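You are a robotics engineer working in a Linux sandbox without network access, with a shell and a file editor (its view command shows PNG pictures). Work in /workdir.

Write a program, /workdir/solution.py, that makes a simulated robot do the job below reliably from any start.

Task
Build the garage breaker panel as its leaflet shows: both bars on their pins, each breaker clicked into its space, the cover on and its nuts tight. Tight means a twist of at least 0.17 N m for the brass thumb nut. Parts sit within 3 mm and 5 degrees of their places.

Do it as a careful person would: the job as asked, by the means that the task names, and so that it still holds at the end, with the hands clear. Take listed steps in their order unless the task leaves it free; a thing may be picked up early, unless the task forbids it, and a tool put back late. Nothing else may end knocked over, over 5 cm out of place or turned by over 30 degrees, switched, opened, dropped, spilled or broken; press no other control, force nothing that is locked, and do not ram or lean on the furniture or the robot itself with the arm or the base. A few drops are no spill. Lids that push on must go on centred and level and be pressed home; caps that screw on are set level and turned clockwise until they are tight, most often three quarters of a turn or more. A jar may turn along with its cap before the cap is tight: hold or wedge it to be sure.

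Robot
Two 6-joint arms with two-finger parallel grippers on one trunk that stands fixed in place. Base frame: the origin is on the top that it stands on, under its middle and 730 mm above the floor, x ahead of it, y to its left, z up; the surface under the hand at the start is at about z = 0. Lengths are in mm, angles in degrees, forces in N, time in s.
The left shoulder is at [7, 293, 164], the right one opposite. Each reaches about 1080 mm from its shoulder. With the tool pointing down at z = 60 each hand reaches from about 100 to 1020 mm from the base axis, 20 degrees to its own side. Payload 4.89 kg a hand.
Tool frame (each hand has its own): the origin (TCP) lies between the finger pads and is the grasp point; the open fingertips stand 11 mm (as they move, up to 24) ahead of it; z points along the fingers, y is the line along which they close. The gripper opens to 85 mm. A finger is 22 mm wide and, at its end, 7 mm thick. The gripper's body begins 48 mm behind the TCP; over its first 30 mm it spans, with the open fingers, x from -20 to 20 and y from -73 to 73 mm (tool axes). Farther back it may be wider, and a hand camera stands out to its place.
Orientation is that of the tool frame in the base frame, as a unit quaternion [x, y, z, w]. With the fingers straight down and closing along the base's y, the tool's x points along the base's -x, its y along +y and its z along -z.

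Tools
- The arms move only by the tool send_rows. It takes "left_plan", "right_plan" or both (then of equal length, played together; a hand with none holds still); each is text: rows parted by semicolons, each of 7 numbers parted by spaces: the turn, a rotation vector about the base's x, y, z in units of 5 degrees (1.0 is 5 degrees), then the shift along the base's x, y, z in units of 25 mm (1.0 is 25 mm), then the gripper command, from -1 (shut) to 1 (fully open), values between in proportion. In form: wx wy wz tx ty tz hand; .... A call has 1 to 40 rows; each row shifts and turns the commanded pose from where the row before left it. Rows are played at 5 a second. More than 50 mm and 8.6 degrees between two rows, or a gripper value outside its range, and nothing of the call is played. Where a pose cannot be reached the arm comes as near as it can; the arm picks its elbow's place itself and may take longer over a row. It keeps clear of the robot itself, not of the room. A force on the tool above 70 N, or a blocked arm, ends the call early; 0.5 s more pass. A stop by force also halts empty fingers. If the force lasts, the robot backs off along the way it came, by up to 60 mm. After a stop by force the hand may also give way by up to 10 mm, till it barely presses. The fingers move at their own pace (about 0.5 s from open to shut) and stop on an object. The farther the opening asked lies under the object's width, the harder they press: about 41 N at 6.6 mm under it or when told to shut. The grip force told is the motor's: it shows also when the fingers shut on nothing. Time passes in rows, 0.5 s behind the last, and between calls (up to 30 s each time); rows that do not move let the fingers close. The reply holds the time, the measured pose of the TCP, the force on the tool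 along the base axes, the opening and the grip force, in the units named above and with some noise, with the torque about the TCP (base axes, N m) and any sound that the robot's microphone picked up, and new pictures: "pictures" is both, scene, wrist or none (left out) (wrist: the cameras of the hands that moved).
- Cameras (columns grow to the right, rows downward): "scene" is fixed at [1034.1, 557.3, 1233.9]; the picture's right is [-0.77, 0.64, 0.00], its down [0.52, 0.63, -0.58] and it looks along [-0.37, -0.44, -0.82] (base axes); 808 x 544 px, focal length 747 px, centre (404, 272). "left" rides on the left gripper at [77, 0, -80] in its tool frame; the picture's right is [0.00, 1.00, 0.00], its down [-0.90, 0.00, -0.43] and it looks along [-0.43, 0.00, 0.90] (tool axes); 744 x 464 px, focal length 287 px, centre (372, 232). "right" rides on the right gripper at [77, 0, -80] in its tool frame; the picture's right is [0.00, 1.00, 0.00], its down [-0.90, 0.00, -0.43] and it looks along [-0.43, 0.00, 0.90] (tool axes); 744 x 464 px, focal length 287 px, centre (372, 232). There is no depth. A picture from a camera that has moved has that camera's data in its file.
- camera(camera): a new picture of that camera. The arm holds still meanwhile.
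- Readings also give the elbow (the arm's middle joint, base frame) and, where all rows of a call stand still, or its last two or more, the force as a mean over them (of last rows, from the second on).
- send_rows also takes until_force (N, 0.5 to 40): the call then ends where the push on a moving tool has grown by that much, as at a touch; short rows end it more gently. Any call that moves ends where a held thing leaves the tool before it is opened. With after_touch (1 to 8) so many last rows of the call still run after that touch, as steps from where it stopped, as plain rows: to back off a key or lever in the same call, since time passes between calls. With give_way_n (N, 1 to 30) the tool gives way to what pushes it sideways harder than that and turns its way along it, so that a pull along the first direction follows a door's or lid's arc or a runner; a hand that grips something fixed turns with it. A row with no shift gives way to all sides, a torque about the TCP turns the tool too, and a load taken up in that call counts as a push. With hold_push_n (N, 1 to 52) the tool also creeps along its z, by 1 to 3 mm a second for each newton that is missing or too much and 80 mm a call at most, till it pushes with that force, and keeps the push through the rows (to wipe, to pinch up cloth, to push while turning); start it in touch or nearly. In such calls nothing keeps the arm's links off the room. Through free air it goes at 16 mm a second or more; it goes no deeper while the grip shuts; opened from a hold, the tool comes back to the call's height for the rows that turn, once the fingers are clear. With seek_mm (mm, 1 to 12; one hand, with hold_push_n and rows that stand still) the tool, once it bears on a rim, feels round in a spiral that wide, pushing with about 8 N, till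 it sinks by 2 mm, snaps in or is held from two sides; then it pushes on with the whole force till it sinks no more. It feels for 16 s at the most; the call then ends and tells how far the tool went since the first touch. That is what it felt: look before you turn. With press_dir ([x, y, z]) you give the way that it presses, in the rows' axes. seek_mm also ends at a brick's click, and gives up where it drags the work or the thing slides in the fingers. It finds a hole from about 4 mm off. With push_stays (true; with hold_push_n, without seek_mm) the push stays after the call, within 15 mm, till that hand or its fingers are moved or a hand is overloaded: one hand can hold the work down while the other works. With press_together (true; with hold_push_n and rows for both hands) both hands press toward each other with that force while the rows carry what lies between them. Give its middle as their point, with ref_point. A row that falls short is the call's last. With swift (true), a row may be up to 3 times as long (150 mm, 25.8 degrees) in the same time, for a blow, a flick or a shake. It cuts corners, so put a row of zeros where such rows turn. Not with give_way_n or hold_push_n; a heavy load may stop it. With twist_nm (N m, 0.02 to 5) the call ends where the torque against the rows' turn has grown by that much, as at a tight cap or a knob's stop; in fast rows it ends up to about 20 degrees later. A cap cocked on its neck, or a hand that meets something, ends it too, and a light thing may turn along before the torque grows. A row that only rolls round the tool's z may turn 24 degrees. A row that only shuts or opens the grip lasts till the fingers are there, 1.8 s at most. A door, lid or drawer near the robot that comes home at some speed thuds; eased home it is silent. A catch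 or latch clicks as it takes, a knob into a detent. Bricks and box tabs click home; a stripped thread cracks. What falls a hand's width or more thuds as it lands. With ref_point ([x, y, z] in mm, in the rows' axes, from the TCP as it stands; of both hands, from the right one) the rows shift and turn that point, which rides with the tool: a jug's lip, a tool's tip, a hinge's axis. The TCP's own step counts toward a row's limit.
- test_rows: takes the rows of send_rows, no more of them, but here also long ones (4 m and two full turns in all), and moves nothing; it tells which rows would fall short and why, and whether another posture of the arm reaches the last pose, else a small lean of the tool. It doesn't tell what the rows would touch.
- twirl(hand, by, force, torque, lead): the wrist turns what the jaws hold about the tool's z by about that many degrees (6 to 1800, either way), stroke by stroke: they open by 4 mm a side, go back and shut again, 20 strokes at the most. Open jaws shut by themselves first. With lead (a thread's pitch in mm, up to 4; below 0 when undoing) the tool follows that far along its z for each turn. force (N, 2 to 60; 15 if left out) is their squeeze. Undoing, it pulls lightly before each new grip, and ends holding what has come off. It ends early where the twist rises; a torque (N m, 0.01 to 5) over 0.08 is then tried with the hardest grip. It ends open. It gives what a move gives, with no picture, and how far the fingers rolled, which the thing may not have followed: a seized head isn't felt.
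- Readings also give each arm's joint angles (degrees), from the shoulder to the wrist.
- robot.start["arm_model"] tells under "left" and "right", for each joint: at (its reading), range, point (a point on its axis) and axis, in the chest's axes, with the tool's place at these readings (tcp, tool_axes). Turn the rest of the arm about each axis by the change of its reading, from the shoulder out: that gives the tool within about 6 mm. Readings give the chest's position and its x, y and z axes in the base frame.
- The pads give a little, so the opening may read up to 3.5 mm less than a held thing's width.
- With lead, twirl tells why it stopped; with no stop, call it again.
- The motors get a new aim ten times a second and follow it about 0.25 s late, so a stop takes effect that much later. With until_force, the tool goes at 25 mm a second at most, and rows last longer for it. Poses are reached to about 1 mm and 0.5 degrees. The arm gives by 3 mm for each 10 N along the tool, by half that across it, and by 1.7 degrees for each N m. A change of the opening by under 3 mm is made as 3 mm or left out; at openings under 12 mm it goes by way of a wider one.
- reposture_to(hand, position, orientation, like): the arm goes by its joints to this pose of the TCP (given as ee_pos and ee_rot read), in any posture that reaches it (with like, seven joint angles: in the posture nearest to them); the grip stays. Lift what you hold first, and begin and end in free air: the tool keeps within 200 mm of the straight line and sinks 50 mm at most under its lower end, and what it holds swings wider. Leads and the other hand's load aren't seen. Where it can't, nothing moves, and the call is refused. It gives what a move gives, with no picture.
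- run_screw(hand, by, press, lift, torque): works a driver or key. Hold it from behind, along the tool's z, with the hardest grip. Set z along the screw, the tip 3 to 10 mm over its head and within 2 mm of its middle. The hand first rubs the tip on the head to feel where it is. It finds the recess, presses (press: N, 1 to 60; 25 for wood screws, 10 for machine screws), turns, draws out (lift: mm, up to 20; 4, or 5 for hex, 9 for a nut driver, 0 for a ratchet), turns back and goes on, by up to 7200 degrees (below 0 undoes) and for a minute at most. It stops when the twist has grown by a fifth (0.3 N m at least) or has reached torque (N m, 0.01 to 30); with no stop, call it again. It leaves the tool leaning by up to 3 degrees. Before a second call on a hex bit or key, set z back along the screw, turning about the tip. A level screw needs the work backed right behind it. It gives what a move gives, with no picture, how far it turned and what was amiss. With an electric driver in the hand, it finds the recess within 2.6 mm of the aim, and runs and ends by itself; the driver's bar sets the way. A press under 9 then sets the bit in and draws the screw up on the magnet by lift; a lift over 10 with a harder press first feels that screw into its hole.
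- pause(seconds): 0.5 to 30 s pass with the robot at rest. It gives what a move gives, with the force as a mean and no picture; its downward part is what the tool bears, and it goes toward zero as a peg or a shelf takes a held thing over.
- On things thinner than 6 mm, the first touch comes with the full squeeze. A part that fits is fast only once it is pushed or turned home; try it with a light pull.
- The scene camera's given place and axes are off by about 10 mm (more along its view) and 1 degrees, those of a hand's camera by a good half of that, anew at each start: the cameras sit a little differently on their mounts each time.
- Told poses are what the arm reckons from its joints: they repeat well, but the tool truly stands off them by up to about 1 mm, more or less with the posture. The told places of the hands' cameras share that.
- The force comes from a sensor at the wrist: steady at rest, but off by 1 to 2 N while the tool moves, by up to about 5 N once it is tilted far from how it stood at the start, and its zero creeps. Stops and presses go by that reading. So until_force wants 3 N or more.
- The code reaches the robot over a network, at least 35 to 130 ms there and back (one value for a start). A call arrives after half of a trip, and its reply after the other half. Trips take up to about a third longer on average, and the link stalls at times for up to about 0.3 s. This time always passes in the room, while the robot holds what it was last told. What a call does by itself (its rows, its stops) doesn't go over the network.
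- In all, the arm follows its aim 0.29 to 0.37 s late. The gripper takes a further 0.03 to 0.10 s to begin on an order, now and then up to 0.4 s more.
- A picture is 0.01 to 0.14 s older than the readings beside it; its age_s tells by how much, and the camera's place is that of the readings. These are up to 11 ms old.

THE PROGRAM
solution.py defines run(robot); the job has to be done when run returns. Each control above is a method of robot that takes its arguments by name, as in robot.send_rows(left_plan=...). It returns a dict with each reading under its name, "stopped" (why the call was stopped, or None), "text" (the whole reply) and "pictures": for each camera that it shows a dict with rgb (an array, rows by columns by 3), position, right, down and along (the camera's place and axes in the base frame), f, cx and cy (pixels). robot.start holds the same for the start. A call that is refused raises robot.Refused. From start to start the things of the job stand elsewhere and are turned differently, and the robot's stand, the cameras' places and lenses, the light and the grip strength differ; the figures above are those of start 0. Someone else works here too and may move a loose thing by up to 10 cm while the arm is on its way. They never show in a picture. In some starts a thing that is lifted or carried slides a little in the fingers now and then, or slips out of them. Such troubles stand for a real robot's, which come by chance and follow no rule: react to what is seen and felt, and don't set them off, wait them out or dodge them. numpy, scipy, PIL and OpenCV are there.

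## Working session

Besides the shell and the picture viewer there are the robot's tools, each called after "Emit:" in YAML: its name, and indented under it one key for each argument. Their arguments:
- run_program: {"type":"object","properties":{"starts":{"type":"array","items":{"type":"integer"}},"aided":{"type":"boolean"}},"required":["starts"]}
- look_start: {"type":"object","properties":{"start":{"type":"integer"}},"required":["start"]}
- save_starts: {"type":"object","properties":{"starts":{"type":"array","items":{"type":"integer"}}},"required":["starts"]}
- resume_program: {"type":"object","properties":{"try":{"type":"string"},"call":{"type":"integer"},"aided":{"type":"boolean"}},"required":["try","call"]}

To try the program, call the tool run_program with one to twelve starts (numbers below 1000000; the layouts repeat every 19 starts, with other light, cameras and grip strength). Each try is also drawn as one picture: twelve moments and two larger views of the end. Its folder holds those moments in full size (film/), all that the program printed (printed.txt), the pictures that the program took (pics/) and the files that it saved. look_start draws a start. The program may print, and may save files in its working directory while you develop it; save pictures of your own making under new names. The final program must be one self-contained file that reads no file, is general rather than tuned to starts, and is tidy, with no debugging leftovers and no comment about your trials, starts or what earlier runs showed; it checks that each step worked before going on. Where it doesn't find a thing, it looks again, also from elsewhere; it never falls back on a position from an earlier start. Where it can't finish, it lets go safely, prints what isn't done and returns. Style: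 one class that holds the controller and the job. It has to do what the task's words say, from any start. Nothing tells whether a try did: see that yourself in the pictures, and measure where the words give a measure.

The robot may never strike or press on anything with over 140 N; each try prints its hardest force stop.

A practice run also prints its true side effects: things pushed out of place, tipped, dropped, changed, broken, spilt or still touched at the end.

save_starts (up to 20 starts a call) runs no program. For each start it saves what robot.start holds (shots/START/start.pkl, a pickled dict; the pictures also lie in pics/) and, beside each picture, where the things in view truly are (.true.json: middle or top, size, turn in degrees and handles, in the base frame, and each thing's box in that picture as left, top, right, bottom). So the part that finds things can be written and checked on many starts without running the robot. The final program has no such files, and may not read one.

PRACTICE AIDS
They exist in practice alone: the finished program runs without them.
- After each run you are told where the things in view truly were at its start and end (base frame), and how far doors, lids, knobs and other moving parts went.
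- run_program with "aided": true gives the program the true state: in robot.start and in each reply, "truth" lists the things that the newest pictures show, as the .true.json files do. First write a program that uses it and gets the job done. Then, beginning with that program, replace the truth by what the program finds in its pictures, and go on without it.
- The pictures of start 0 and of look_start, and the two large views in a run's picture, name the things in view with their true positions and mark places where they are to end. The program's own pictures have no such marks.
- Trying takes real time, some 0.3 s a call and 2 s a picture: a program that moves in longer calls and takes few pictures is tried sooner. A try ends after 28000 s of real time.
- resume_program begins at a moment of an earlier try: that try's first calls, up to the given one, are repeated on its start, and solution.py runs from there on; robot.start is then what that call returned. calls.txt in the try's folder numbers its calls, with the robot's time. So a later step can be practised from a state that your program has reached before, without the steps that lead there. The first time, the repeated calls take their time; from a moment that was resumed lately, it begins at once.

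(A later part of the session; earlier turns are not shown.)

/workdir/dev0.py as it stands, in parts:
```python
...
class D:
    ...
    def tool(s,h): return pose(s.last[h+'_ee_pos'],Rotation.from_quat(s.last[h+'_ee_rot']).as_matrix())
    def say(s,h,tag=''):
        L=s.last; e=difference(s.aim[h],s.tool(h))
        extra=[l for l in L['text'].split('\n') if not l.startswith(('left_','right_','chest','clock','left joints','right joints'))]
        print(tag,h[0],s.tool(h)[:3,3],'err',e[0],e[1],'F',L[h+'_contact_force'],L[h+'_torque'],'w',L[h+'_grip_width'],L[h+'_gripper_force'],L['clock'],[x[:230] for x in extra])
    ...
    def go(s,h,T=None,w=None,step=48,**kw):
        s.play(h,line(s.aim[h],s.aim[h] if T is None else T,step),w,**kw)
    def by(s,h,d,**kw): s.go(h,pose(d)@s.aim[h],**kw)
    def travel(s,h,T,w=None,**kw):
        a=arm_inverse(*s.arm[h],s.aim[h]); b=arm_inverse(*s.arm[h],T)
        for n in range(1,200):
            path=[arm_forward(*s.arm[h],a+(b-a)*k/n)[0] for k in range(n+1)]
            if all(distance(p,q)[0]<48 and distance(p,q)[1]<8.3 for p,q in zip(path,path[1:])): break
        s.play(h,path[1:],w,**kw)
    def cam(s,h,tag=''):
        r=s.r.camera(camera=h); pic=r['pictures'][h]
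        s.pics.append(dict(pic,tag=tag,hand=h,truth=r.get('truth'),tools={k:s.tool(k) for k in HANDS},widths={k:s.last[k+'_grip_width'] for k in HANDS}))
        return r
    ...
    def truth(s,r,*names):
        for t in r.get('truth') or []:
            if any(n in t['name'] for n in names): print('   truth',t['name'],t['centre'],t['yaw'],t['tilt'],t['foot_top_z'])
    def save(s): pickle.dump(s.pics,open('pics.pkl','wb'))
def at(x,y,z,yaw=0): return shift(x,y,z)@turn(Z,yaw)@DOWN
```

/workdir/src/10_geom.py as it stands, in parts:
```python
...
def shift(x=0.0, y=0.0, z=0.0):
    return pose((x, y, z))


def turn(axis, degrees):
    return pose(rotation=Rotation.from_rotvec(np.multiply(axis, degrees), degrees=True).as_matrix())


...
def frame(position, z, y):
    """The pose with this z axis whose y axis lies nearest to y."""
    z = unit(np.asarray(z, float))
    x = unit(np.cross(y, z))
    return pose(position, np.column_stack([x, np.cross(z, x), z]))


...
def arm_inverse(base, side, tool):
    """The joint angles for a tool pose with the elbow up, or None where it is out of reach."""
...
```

View /workdir/start0/pics/000_scene.png

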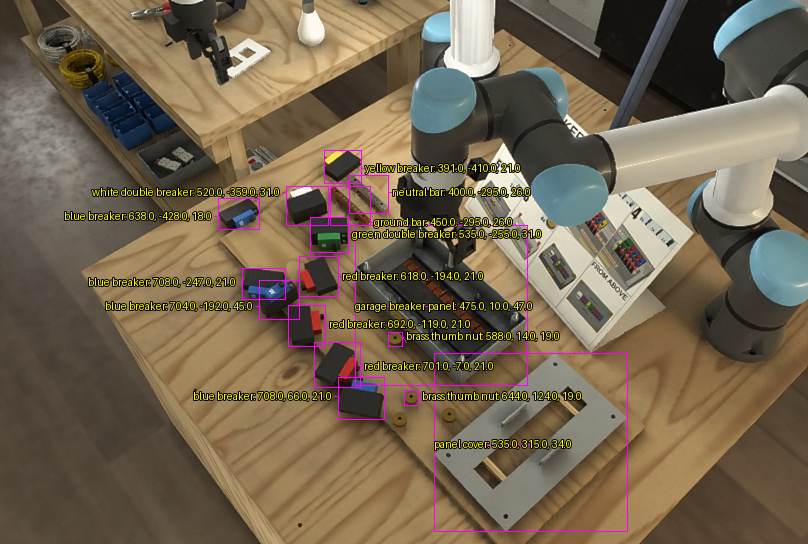

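```bash
cd /workdir && ls runs/007_start0 runs/007_start0/pics && cat runs/007_start0/calls.txt | tail -20 && cat shots/0/pics/*scene*.true.json | head -c 5000
```

```text
runs/007_start0:
calls.txt
film
film.png
pics
pics.pkl
printed.txt
solution.py

runs/007_start0/pics:
000_left.json
000_left.png
000_right.json
000_right.png
000_scene.json
000_scene.png
004_right.json
004_right.png
006_right.json
006_right.png
014_right.json
014_right.png
016_right.json
016_right.png
026_right.json
026_right.png
034_right.json
034_right.png
036_right.json
036_right.png
046_right.json
046_right.png
054_right.json
054_right.png
057_left.json
057_left.png
059_left.json
059_left.png
060_scene.json
060_scene.png
068_left.json
068_left.png
070_left.json
070_left.png
089_left.json
089_left.png
091_left.json
091_left.png
093_left.json
093_left.png
56 96.5 s camera
57 99.6 s send_rows
58 101.1 s send_rows
59 102.7 s send_rows
60 104.2 s send_rows
61 105.8 s send_rows
62 107.3 s send_rows
63 109.0 s send_rows
64 110.5 s send_rows
65 112.1 s send_rows
66 113.0 s send_rows
67 114.6 s send_rows
68 115.8 s send_rows
69 116.9 s send_rows
70 119.1 s send_rows
71 119.2 s camera
72 122.8 s send_rows
73 122.9 s camera
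74 125.2 s send_rows
75 125.3 s camera
{"time_s": 0.0, "things": [{"name": "garage breaker panel", "centre": [475.0, 10.0, 47.0], "size": [300.0, 170.0, 70.0], "yaw": 90.0, "tilt": 0, "foot_top_z": [12.0, 82.0], "box": [355, 225, 527, 385]}, {"name": "neutral bar", "centre": [400.0, -295.0, 26.0], "size": [120.0, 12.0, 13.0], "yaw": 90.0, "tilt": 0, "foot_top_z": [19.0, 32.0], "box": [349, 175, 388, 213]}, {"name": "ground bar", "centre": [450.0, -295.0, 26.0], "size": [120.0, 12.0, 13.0], "yaw": 90.0, "tilt": 0, "foot_top_z": [19.0, 32.0], "box": [330, 186, 370, 225]}, {"name": "panel cover", "centre": [535.0, 315.0, 34.0], "size": [300.0, 170.0, 20.0], "yaw": 180.0, "tilt": 0, "foot_top_z": [24.0, 44.0], "box": [434, 353, 627, 531]}, {"name": "white double breaker", "centre": [520.0, -359.0, 31.0], "size": [38.0, 74.0, 66.0], "yaw": -113.0, "tilt": 90, "foot_top_z": [12.0, 50.0], "box": [286, 186, 328, 225]}, {"name": "blue breaker", "centre": [638.0, -428.0, 18.0], "size": [19.0, 74.0, 66.0], "yaw": -95.0, "tilt": 75, "foot_top_z": [0.0, 35.0], "box": [218, 198, 259, 229]}, {"name": "red breaker", "centre": [701.0, -7.0, 21.0], "size": [19.0, 74.0, 66.0], "yaw": -1.0, "tilt": 90, "foot_top_z": [12.0, 31.0], "box": [314, 342, 360, 387]}, {"name": "blue breaker", "centre": [708.0, -247.0, 21.0], "size": [19.0, 74.0, 66.0], "yaw": 1.0, "tilt": 90, "foot_top_z": [12.0, 31.0], "box": [242, 268, 285, 299]}, {"name": "yellow breaker", "centre": [391.0, -410.0, 21.0], "size": [19.0, 74.0, 66.0], "yaw": -90.0, "tilt": 90, "foot_top_z": [12.0, 31.0], "box": [324, 150, 361, 183]}, {"name": "green double breaker", "centre": [535.0, -255.0, 31.0], "size": [38.0, 74.0, 66.0], "yaw": 83.0, "tilt": 90, "foot_top_z": [12.0, 50.0], "box": [310, 217, 348, 252]}, {"name": "red breaker",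 "centre": [692.0, -119.0, 21.0], "size": [19.0, 74.0, 66.0], "yaw": 25.0, "tilt": 90, "foot_top_z": [12.0, 31.0], "box": [288, 305, 325, 346]}, {"name": "blue breaker", "centre": [708.0, 66.0, 21.0], "size": [19.0, 74.0, 66.0], "yaw": 0.0, "tilt": 79, "foot_top_z": [0.0, 42.0], "box": [338, 377, 384, 419]}, {"name": "red breaker", "centre": [618.0, -194.0, 21.0], "size": [19.0, 74.0, 66.0], "yaw": -24.0, "tilt": 90, "foot_top_z": [12.0, 31.0], "box": [299, 256, 338, 296]}, {"name": "blue breaker", "centre": [704.0, -192.0, 45.0], "size": [19.0, 74.0, 66.0], "yaw": -91.0, "tilt": 0, "foot_top_z": [12.0, 78.0], "box": [259, 280, 299, 319]}, {"name": "brass thumb nut", "centre": [644.0, 124.0, 19.0], "size": [25.0, 25.0, 14.0], "yaw": -121.0, "tilt": 0, "foot_top_z": [12.0, 26.0], "box": [404, 390, 418, 405]}, {"name": "brass thumb nut", "centre": [588.0, 14.0, 19.0], "size": [25.0, 25.0, 14.0], "yaw": -90.0, "tilt": 0, "foot_top_z": [12.0, 26.0], "box": [388, 332, 402, 346]}]}
```

```bash
cd /workdir && cat > mont.py <<'E'
import sys,cv2,numpy as np
def mont(ims,cols,out,scale=1,gam=1.):
    h=max(i.shape[0] for i in ims); w=max(i.shape[1] for i in ims)
    rows=-(-len(ims)//cols); M=np.zeros((rows*h,cols*w,3),np.uint8)
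    for k,i in enumerate(ims): M[k//cols*h:k//cols*h+i.shape[0],k%cols*w:k%cols*w+i.shape[1]]=i
    if gam!=1: M=(255*(M/255.)**gam).astype(np.uint8)
    if scale!=1: M=cv2.resize(M,None,fx=scale,fy=scale,interpolation=cv2.INTER_AREA if scale<1 else cv2.INTER_CUBIC)
    cv2.imwrite(out,M)
if __name__=='__main__':
    mont([cv2.imread(f) for f in sys.argv[4:]],int(sys.argv[1]),'v/a.png',float(sys.argv[2]),float(sys.argv[3]))
E
cd runs/007_start0/pics && cd /workdir && python mont.py 2 1.3 .75 runs/007_start0/pics/{004_right,006_right,014_right,016_right}.png && cp v/a.png v/b.png && python mont.py 2 1.3 .75 runs/007_start0/pics/{054_right,057_left,068_left,070_left,091_left,093_left}.png
```

```text
(no output)
```

View /workdir/v/b.png

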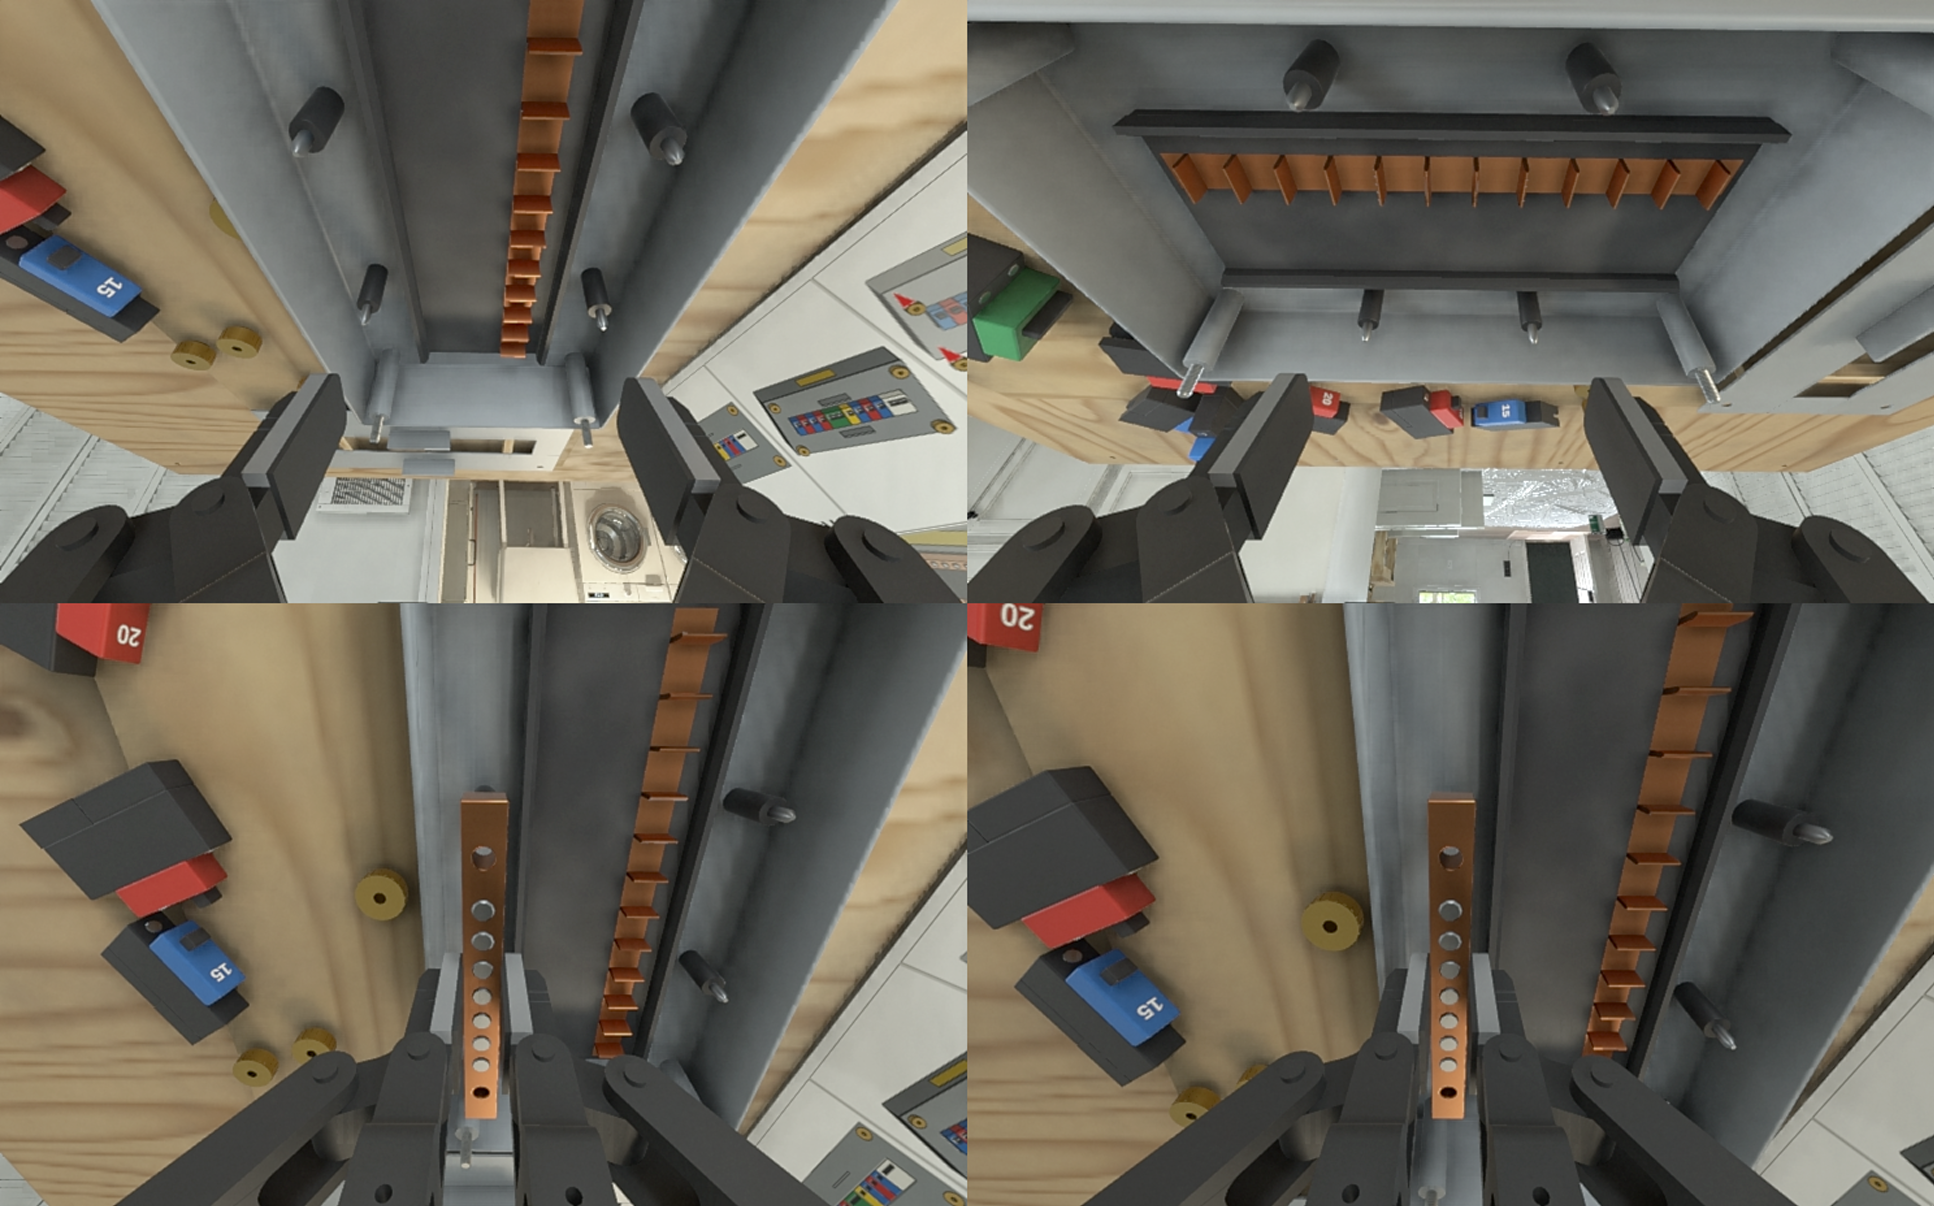

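View /workdir/v/a.png

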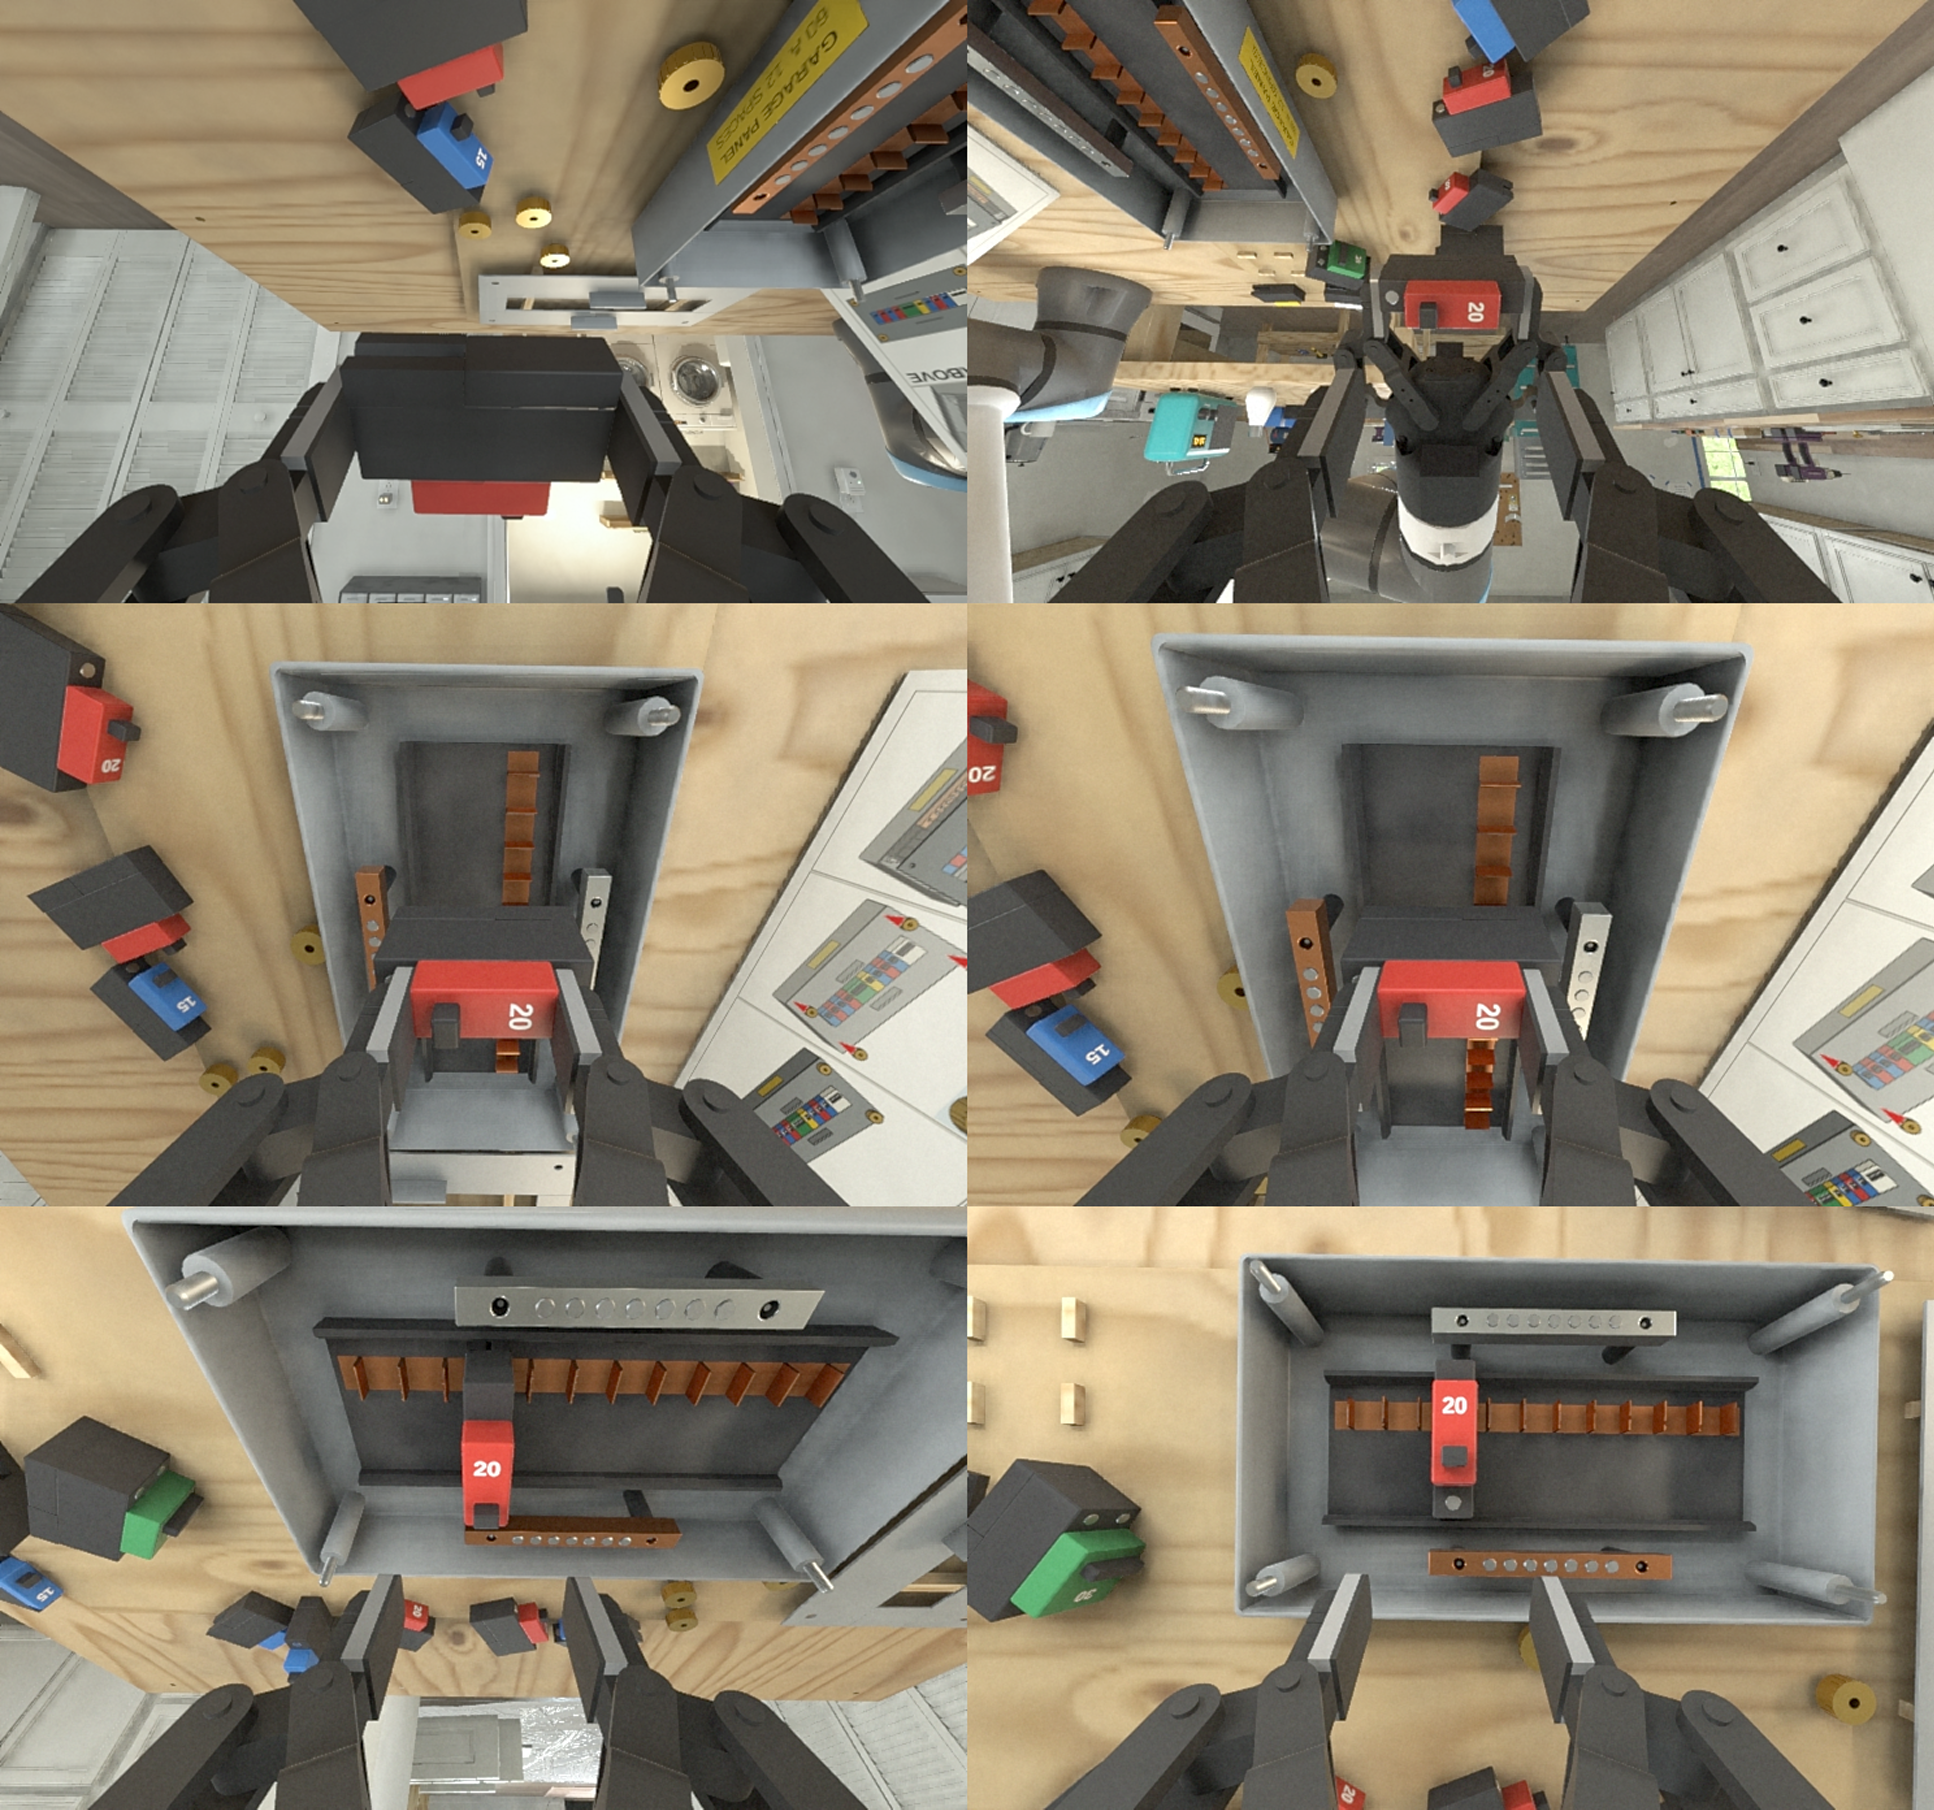

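```bash
cd /workdir && cat > /tmp/main.py <<'E'
def run(robot):
    b=D(robot); t='left'; h='right'
    try:
        b.travel(t,at(535,330,250),30)
        # upright blue beside the red one
        Bk=shift(704,-192,12)@turn(Z,-91)
        F=frame([-2.5,0,42.5+21.7],-Z,Y)
        if arm_inverse(*b.arm[h],Bk@F) is None: F=F@turn(Z,180)
        P=shift(475,10,12)@turn(Z,90)
        for F in (frame([2.5,0,42.5+21.7],-Z,Y),frame([2.5,0,42.5+21.7],-Z,-Y)):
            print(arm_inverse(*b.arm[h],Bk@F),arm_inverse(*b.arm[h],P@F))
        F=[F for F in (frame([2.5,0,42.5+21.7],-Z,Y),frame([2.5,0,42.5+21.7],-Z,-Y)) if arm_inverse(*b.arm[h],Bk@F) is not None and arm_inverse(*b.arm[h],P@F) is not None][0]
        b.travel(h,shift(0,0,80)@Bk@F,58,still=2); b.truth(b.cam(h),'blue')
        b.go(h,Bk@F,step=15,still=1); b.go(h,w=0,say='grip'); b.by(h,[0,0,130],step=25,still=2,say='lift')
        S=P@shift((4-5.5)*19.6,0,10)
        b.travel(h,shift(0,0,70)@S@F,still=2); b.cam(h,'over')
        for dx,dy in ((-1.2,0),(1.5,0),(2.5,0),(.8,2),(.8,-2),(.8,0)):
            b.go(h,S@shift(dx,dy,48)@F,step=15,still=1)
            b.by(h,[0,0,-52],step=3,until_force=5,say='touch %s %s'%(dx,dy))
            if (dx,dy)!=(.8,0): b.go(h,shift(0,0,50)@b.aim[h],step=15)
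        b.by(h,[0,0,-20],step=3,until_force=38,say='push')
        b.go(h,b.tool(h),say='unload')
        b.go(h,w=54); b.by(h,[0,0,70],step=15,still=2); b.truth(b.cam(h),'blue','red')
        b.travel(h,at(550,-400,350))
        # cover
        b.travel(t,at(535,270,130),24,still=2); b.cam(t,'tab')
        b.go(t,at(535,270,27.5+24),step=15,still=2,say='down'); b.go(t,w=0,say='grip tab'); b.cam(t,'tab')
        b.by(t,[0,0,10],step=3,still=3,say='lift10'); b.truth(b.cam(t),'cover')
        b.by(t,[0,0,30],step=5,still=3,say='lift40'); b.truth(b.cam(t),'cover')
        b.by(t,[0,0,60],step=10,still=3,say='lift100'); b.truth(b.cam(t),'cover')
        b.go(t,at(430,10,151.5,-90),step=20,still=3,say='over'); b.truth(b.cam(t),'cover'); b.cam('scene')
        b.go(t,at(430,10,120,-90),step=10,still=3,say='over'); b.truth(b.cam(t),'cover')
        b.by(t,[0,0,-40],step=2,until_force=10,still=0,say='touch'); b.truth(b.cam(t),'cover')
        b.go(t,w=24,say='open'); b.by(t,[0,0,60],step=15,still=2); b.truth(b.cam(t),'cover')
        # nuts
        for (x,y),(sx,sy),yaw in (((644,124),(543,143),0),((590,14),(407,143),90)):
            b.travel(t,at(x,y,160,yaw),36,still=2); b.truth(b.cam(t),'nut')
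            b.go(t,at(x,y,12+3+23.8,yaw),step=15,still=1); b.go(t,w=0,say='nut grip'); b.by(t,[0,0,130],step=25,still=2); b.cam(t,'nut')
            b.travel(t,at(sx,sy,82+5+3+23.8),still=2); b.cam(t,'nut')
            b.by(t,[0,0,-20],step=1.5,until_force=4,say='touch'); b.truth(b.cam(t),'nut')
            for k in range(4):
                b.last=robot.twirl(hand=t,by=720,force=25,torque=.25,lead=1.0); b.aim[t]=b.tool(t); b.w[t]=b.last[t+'_grip_width']; b.say(t,'twirl'); print(b.last['text']); b.truth(b.cam(t),'nut')
                if b.last['stopped']: break
            b.by(t,[0,0,80],step=15)
    finally: b.save()
E
cat src/10_geom.py dev0.py /tmp/main.py > solution.py
```

```text
(no output)
```

Emit:
resume_program:
  try: "007_start0"
  call: 75
  aided: true

```text
start 0: the program ran to its end; ended at 425 s after 84 calls; force stops 0; side effects: none; picture: runs/008_start0/film.png
truly, at the start (base frame, mm): garage breaker panel middle [475.0, 10.0, 47.0], turned 90.0 degrees; neutral bar middle [400.0, -295.0, 26.0], turned 90.0 degrees; ground bar middle [450.0, -295.0, 26.0], turned 90.0 degrees; panel cover middle [535.0, 315.0, 34.0], turned 180.0 degrees; white double breaker middle [520.0, -359.0, 31.0], turned -113.0 degrees; blue breaker middle [638.0, -428.0, 18.0], turned -95.0 degrees; red breaker middle [701.0, -7.0, 21.0], turned -1.0 degrees; blue breaker middle [708.0, -247.0, 21.0], turned 1.0 degrees; yellow breaker middle [391.0, -410.0, 21.0], turned -90.0 degrees; green double breaker middle [535.0, -255.0, 31.0], turned 83.0 degrees; red breaker middle [692.0, -119.0, 21.0], turned 25.0 degrees; blue breaker middle [708.0, 66.0, 21.0], turned 0.0 degrees; red breaker middle [618.0, -194.0, 21.0], turned -24.0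 degrees; blue breaker middle [704.0, -192.0, 45.0], turned -91.0 degrees; brass thumb nut middle [644.0, 124.0, 19.0], turned -121.0 degrees; brass thumb nut middle [588.0, 14.0, 19.0], turned -90.0 degrees
truly, at the end (base frame, mm): garage breaker panel middle [475.0, 10.0, 47.0], turned 90.0 degrees; ground bar middle [535.0, 10.0, 49.0], turned 90.0 degrees; panel cover middle [474.0, 10.0, 75.0], turned 90.0 degrees; white double breaker middle [521.0, -359.0, 31.0], turned -122.0 degrees; blue breaker middle [638.0, -428.0, 17.0], turned -95.0 degrees; red breaker middle [701.0, -7.0, 21.0], turned -1.0 degrees; blue breaker middle [708.0, -247.0, 21.0], turned 0.0 degrees; yellow breaker middle [391.0, -410.0, 21.0], turned -91.0 degrees; green double breaker middle [535.0, -255.0, 31.0], turned 103.0 degrees; red breaker middle [692.0, -119.0, 21.0], turned 26.0 degrees; blue breaker middle [709.0, 66.0, 21.0], turned 0.0 degrees; red breaker middle [475.0, -39.0, 55.0], turned 90.0 degrees; blue breaker middle [475.0, -19.0, 55.0], turned 90.0 degrees; brass thumb nut middle [543.0, 143.0, 73.0], turned -133.0 degrees; brass thumb nut middle [572.0, 17.0, 19.0], turned -112.0 degrees; brass thumb nut middle [687.0, 143.0, 19.0], turned 92.0 degrees
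angles: [-13.4, -2.7, 0.0, 92.2, 89.4, 90.0, -13.1]
right_elbow: [42.1, -409.0, 588.9]
chest position: [0.1, 0.0, 163.9]
chest axes: [[1.0, 0.0, 0.0], [0.0, 1.0, 0.0], [0.0, 0.0, 1.0]]
fingers rolled: 8.0
strokes: 2
stopped: the twist at the wrist rose to the torque asked for
   truth brass thumb nut [543.0, 143.0, 73.0] -133.0 0 [66.0, 80.0]
   truth brass thumb nut [588.0, 14.0, 19.0] -90.0 0 [12.0, 26.0]
   truth brass thumb nut [543.0, 143.0, 73.0] -133.0 0 [66.0, 80.0]
   truth brass thumb nut [588.0, 14.0, 19.0] -90.0 0 [12.0, 26.0]
 l [592.6  12.9  50.9] err [ 2.6 -1.1 12.1] [-0.16  0.81  0.08] F [2.3, 1.2, 27.0] [-0.12, 0.86, -0.05] w 35.6 1.4 410.9 []
nut grip l [592.7  13.4  45.2] err [ 2.7 -0.6  6.4] [-0.16 -0.32  0.16] F [-0.3, 1.1, 0.5] [-0.16, -0.06, 0.0] w 0.0 32.7 412.2 ['stopped in row 1 (left hand): the held thing left the tool; the commanded pose is now the measured one']
touch l [407.3 143.1 105.8] err [ 0.3  0.1 12. ] [ 0.11  0.11 -0.11] F [-0.5, 0.4, 0.7] [-0.08, -0.07, 0.0] w 0.0 31.3 420.7 ["stopped in row 9 (left hand): the force on the tool changed by as much as was asked; the commanded pose now lies on the row's line, as far along as the tool got"]
   truth brass thumb nut [543.0, 143.0, 73.0] -133.0 0 [66.0, 80.0]
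   truth brass thumb nut [572.0, 17.0, 19.0] -112.0 0 [12.0, 26.0]
twirl l [407.3 143.1 105.8] err [0. 0. 0.] [0. 0. 0.] F [-0.6, 0.7, 0.4] [-0.1, -0.05, 0.0] w 0.0 33.1 423.1 ['fingers rolled: 0.0', 'strokes: 0', 'stopped: the jaws are shut, and hold nothing']
clock: 423.1
left_ee_pos: [407.3, 143.1, 105.8]
left_ee_rot: [0.001, 1.0, 0.001, -0.001]
left_contact_force: [-0.6, 0.7, 0.4]
left_mean force: [-0.47, 0.64, 0.08]
left_torque: [-0.1, -0.05, 0.0]
left_grip_width: 0.0
left_gripper_force: 33.1
left_joint angles: [21.0, 2.0, 0.0, 125.9, 127.8, 90.0, 20.9]
left_elbow: [71.0, 408.1, 589.1]
right_ee_pos: [549.6, -399.2, 350.3]
right_ee_rot: [0.003, 1.0, 0.0, -0.001]
right_contact_force: [0.7, 0.1, 0.1]
right_mean force: [0.79, 0.07, 0.11]
right_torque: [-0.04, 0.12, 0.0]
right_grip_width: 54.0
right_gripper_force: 0.0
right_joint angles: [-13.4, -2.7, 0.0, 92.2, 89.4, 90.0, -13.1]
right_elbow: [42.1, -409.0, 588.9]
chest position: [0.1, 0.0, 163.9]
chest axes: [[1.0, 0.0, 0.0], [0.0, 1.0, 0.0], [0.0, 0.0, 1.0]]
fingers rolled: 0.0
strokes: 0
stopped: the jaws are shut, and hold nothing
   truth brass thumb nut [543.0, 143.0, 73.0] -133.0 0 [66.0, 80.0]
   truth brass thumb nut [572.0, 17.0, 19.0] -112.0 0 [12.0, 26.0]
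```

```bash
cd /workdir && grep -v -E '^(left_|right_|chest|clock)' runs/008_start0/printed.txt | cut -c1-330
```

```text
[  7.97  33.2   87.72 120.92  90.    98.97] [ 33.26  23.66 103.19 126.85  90.   -56.74]
[  7.97  33.2   87.72 120.92  90.   -81.03] [ 33.26  23.66 103.19 126.85  90.   123.26]
   truth blue breaker [638.0, -428.0, 18.0] -95.0 75 [0.0, 35.0]
   truth blue breaker [708.0, -247.0, 21.0] 1.0 90 [12.0, 31.0]
   truth blue breaker [708.0, 66.0, 21.0] 0.0 79 [0.0, 42.0]
   truth blue breaker [704.0, -192.0, 45.0] -91.0 0 [12.0, 78.0]
grip r [ 703.4 -194.5   76.6] err [-0.56 -0.    0.4 ] [ 0.16 -0.    0.19] F [0.0, -0.1, -0.1] [-0.04, 0.0, 0.0] w 44.0 40.1 135.6 []
lift r [ 703.4 -194.1  206.5] err [-0.56  0.4   0.3 ] [ 0.16 -0.    0.19] F [-0.1, -0.2, -1.8] [0.02, 0.0, 0.0] w 44.0 41.0 138.0 []
touch -1.2 0 r [475.4 -18.   88.2] err [0.4 0.1 6. ] [0.   0.16 0.  ] F [0.3, -0.1, 0.8] [0.0, 0.02, 0.03] w 44.0 40.6 149.4 ["stopped in row 18 (right hand): the force on the tool changed by as much as was asked; the commanded pose now lies on the row's line, as far along as the tool got"]
touch 1.5 0 r [474.7 -16.4  94. ] err [-0.3 -1.  11.8] [-0.49 -0.16  0.08] F [0.2, -3.7, -1.4] [-0.12, 0.04, 0.04] w 44.0 40.5 156.0 ["stopped in row 16 (right hand): the force on the tool changed by as much as was asked; the commanded pose now lies on the row's line, as far along as the tool got"]
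touch 2.5 0 r [474.9 -13.2  97.8] err [-0.1  1.2 15.6] [ 0.65 -0.    0.  ] F [0.7, -0.6, 0.6] [0.03, 0.15, 0.01] w 44.0 40.3 162.4 ["stopped in row 15 (right hand): the force on the tool changed by as much as was asked; the commanded pose now lies on the row's line, as far along as the tool got"]
touch 0.8 2 r [473.6 -16.4  93.4] err [ 0.6 -0.3 11.2] [-0.57 -0.08  0.  ] F [1.5, -1.4, -0.9] [-0.09, -0.07, 0.03] w 44.0 40.6 169.0 ["stopped in row 17 (right hand): the force on the tool changed by as much as was asked; the commanded pose now lies on the row's line, as far along as the tool got"]
touch 0.8 -2 r [476.2 -17.1  92.8] err [-0.8 -1.  10.6] [-0.16  0.16  0.16] F [-0.1, -2.6, -1.4] [-0.23, 0.11, 0.02] w 44.0 40.2 175.6 ["stopped in row 16 (right hand): the force on the tool changed by as much as was asked; the commanded pose now lies on the row's line, as far along as the tool got"]
touch 0.8 0 r [475.3 -15.8  96.5] err [ 0.3  0.3 14.3] [ 0.4  -0.08  0.08] F [0.1, -2.0, -0.5] [-0.18, 0.03, 0.05] w 44.0 40.6 182.1 ["stopped in row 16 (right hand): the force on the tool changed by as much as was asked; the commanded pose now lies on the row's line, as far along as the tool got"]
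push r [475.2 -17.4  86.8] err [-0.1 -1.6 10.3] [-0.41  0.24  0.  ] F [-6.8, -10.8, 23.9] [-0.38, 0.32, 0.06] w 44.0 40.9 184.2 ['heard: snap']
unload r [475.1 -17.4  86.8] err [-0.1  0.   0. ] [ 0.08 -0.08 -0.  ] F [2.0, -3.7, -0.9] [-0.01, 0.08, 0.3] w 44.0 41.0 185.2 []
   truth blue breaker [638.0, -428.0, 18.0] -95.0 75 [0.0, 35.0]
   truth red breaker [701.0, -7.0, 21.0] 0.0 90 [12.0, 31.0]
   truth blue breaker [708.0, -247.0, 21.0] 1.0 90 [12.0, 31.0]
   truth red breaker [692.0, -119.0, 21.0] 27.0 90 [12.0, 31.0]
   truth blue breaker [708.0, 66.0, 21.0] 0.0 79 [0.0, 42.0]
   truth red breaker [475.0, -39.0, 55.0] 90.0 0 [22.0, 88.0]
   truth blue breaker [475.0, -19.0, 55.0] 90.0 0 [22.0, 88.0]
down l [535.1 269.9  51.1] err [ 0.1 -0.1 -0.4] [ 0.23  0.   -0.23] F [0.8, 0.0, 0.0] [0.0, 0.12, 0.01] w 24.0 0.1 196.2 []
grip tab l [535.  269.9  51.2] err [ 0.  -0.1 -0.3] [ 0.11 -0.11 -0.11] F [0.3, -0.1, 0.4] [0.05, -0.12, 0.06] w 4.0 38.2 197.6 []
lift10 l [534.3 269.3  61.8] err [-0.7 -0.7  0.3] [ 0.34  0.11 -0.23] F [-1.1, 0.6, -4.1] [-0.25, -0.15, -0.02] w 4.0 38.2 199.8 []
   truth panel cover [535.0, 314.0, 45.0] 180.0 0 [34.0, 55.0]
lift40 l [534.6 269.7  91.5] err [-0.4 -0.3  0. ] [ 0.23  0.11 -0.23] F [-0.3, 0.1, -3.7] [-0.19, -0.03, -0.02] w 4.0 37.6 202.5 []
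   truth panel cover [535.0, 315.0, 74.0] 180.0 0 [63.0, 85.0]
lift100 l [534.6 269.7 151.7] err [-0.4 -0.3  0.2] [ 0.34  0.11 -0.23] F [-1.3, -0.1, -4.6] [-0.17, -0.17, -0.02] w 4.0 37.3 205.2 []
   truth panel cover [535.0, 315.0, 134.0] 180.0 0 [123.0, 145.0]
over l [429.2  10.2 151.3] err [-0.8  0.2 -0.2] [-0.08 -0.08 -0.32] F [0.3, 0.1, -4.1] [-0.01, 0.24, -0.01] w 4.0 37.7 209.7 []
   truth panel cover [474.0, 9.0, 128.0] 90.0 1 [117.0, 140.0]
over l [429.1  10.  120. ] err [-0.9  0.   0. ] [-0.08 -0.08 -0.32] F [-0.9, 0.3, -4.0] [-0.03, 0.07, -0.01] w 4.0 37.6 212.1 []
   truth panel cover [474.0, 9.0, 97.0] 90.0 1 [85.0, 109.0]
touch l [429.9  10.2  97. ] err [-0.1  0.2 17. ] [ 0.08 -0.41 -0.16] F [-0.9, 0.4, -2.2] [-0.07, -0.12, 0.06] w 4.0 38.0 215.8 ["stopped in row 15 (left hand): the force on the tool changed by as much as was asked; the commanded pose now lies on the row's line, as far along as the tool got"]
   truth panel cover [475.0, 10.0, 75.0] 90.0 0 [65.0, 85.0]
open l [429.9  10.2  97.1] err [0.  0.  0.1] [ 0.    0.   -0.16] F [-0.8, 0.2, 0.1] [-0.04, -0.11, 0.0] w 24.0 0.0 217.1 []
   truth panel cover [475.0, 10.0, 75.0] 90.0 0 [65.0, 85.0]
   truth brass thumb nut [644.0, 124.0, 19.0] -121.0 0 [12.0, 26.0]
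   truth brass thumb nut [588.0, 14.0, 19.0] -90.0 0 [12.0, 26.0]
nut grip l [644.1 124.   38.4] err [ 0.1  0.  -0.4] [-0.11  0.11  0.34] F [-1.1, -0.3, 0.8] [0.04, -0.14, -0.01] w 24.0 40.9 226.6 []
touch l [542.9 143.   99.1] err [-0.1  0.   5.3] [-0.23  0.11  0.34] F [-0.7, -0.1, 0.4] [-0.01, -0.14, -0.01] w 24.0 40.7 234.0 ["stopped in row 12 (left hand): the force on the tool changed by as much as was asked; the commanded pose now lies on the row's line, as far along as the tool got"]
   truth brass thumb nut [543.0, 143.0, 79.0] -119.0 0 [72.0, 86.0]
   truth brass thumb nut [588.0, 14.0, 19.0] -90.0 0 [12.0, 26.0]
twirl l [543.6 143.5  96.4] err [0. 0. 0.] [0. 0. 0.] F [-0.9, 0.2, -0.3] [-0.04, -0.13, -0.01] w 36.0 0.0 283.9 ['fingers rolled: 720.0', 'strokes: 6']
fingers rolled: 720.0
strokes: 6
   truth brass thumb nut [543.0, 143.0, 78.0] -112.0 0 [71.0, 85.0]
   truth brass thumb nut [588.0, 14.0, 19.0] -90.0 0 [12.0, 26.0]
twirl l [543.5 144.1  94.9] err [0. 0. 0.] [0. 0. 0.] F [-0.5, -0.3, -0.3] [0.04, -0.06, -0.01] w 34.8 0.0 336.7 ['fingers rolled: 720.0', 'strokes: 6']
fingers rolled: 720.0
strokes: 6
   truth brass thumb nut [543.0, 143.0, 76.0] -112.0 0 [69.0, 83.0]
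   truth brass thumb nut [588.0, 14.0, 19.0] -90.0 0 [12.0, 26.0]
twirl l [542.9 143.9  93. ] err [0. 0. 0.] [0. 0. 0.] F [-0.1, 0.3, 0.2] [-0.04, 0.0, -0.01] w 35.2 0.0 389.4 ['fingers rolled: 720.0', 'strokes: 6']
fingers rolled: 720.0
strokes: 6
   truth brass thumb nut [543.0, 143.0, 74.0] -112.0 0 [67.0, 81.0]
   truth brass thumb nut [588.0, 14.0, 19.0] -90.0 0 [12.0, 26.0]
twirl l [542.7 143.8  93. ] err [0. 0. 0.] [0. 0. 0.] F [-0.6, 0.6, 0.0] [-0.09, -0.05, -0.01] w 35.2 0.0 401.9 ['fingers rolled: 8.0', 'strokes: 2', 'stopped: the twist at the wrist rose to the torque asked for']
fingers rolled: 8.0
strokes: 2
stopped: the twist at the wrist rose to the torque asked for
   truth brass thumb nut [543.0, 143.0, 73.0] -133.0 0 [66.0, 80.0]
   truth brass thumb nut [588.0, 14.0, 19.0] -90.0 0 [12.0, 26.0]
   truth brass thumb nut [543.0, 143.0, 73.0] -133.0 0 [66.0, 80.0]
   truth brass thumb nut [588.0, 14.0, 19.0] -90.0 0 [12.0, 26.0]
 l [592.6  12.9  50.9] err [ 2.6 -1.1 12.1] [-0.16  0.81  0.08] F [2.3, 1.2, 27.0] [-0.12, 0.86, -0.05] w 35.6 1.4 410.9 []
nut grip l [592.7  13.4  45.2] err [ 2.7 -0.6  6.4] [-0.16 -0.32  0.16] F [-0.3, 1.1, 0.5] [-0.16, -0.06, 0.0] w 0.0 32.7 412.2 ['stopped in row 1 (left hand): the held thing left the tool; the commanded pose is now the measured one']
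touch l [407.3 143.1 105.8] err [ 0.3  0.1 12. ] [ 0.11  0.11 -0.11] F [-0.5, 0.4, 0.7] [-0.08, -0.07, 0.0] w 0.0 31.3 420.7 ["stopped in row 9 (left hand): the force on the tool changed by as much as was asked; the commanded pose now lies on the row's line, as far along as the tool got"]
   truth brass thumb nut [543.0, 143.0, 73.0] -133.0 0 [66.0, 80.0]
   truth brass thumb nut [572.0, 17.0, 19.0] -112.0 0 [12.0, 26.0]
twirl l [407.3 143.1 105.8] err [0. 0. 0.] [0. 0. 0.] F [-0.6, 0.7, 0.4] [-0.1, -0.05, 0.0] w 0.0 33.1 423.1 ['fingers rolled: 0.0', 'strokes: 0', 'stopped: the jaws are shut, and hold nothing']
fingers rolled: 0.0
strokes: 0
stopped: the jaws are shut, and hold nothing
   truth brass thumb nut [543.0, 143.0, 73.0] -133.0 0 [66.0, 80.0]
   truth brass thumb nut [572.0, 17.0, 19.0] -112.0 0 [12.0, 26.0]
```

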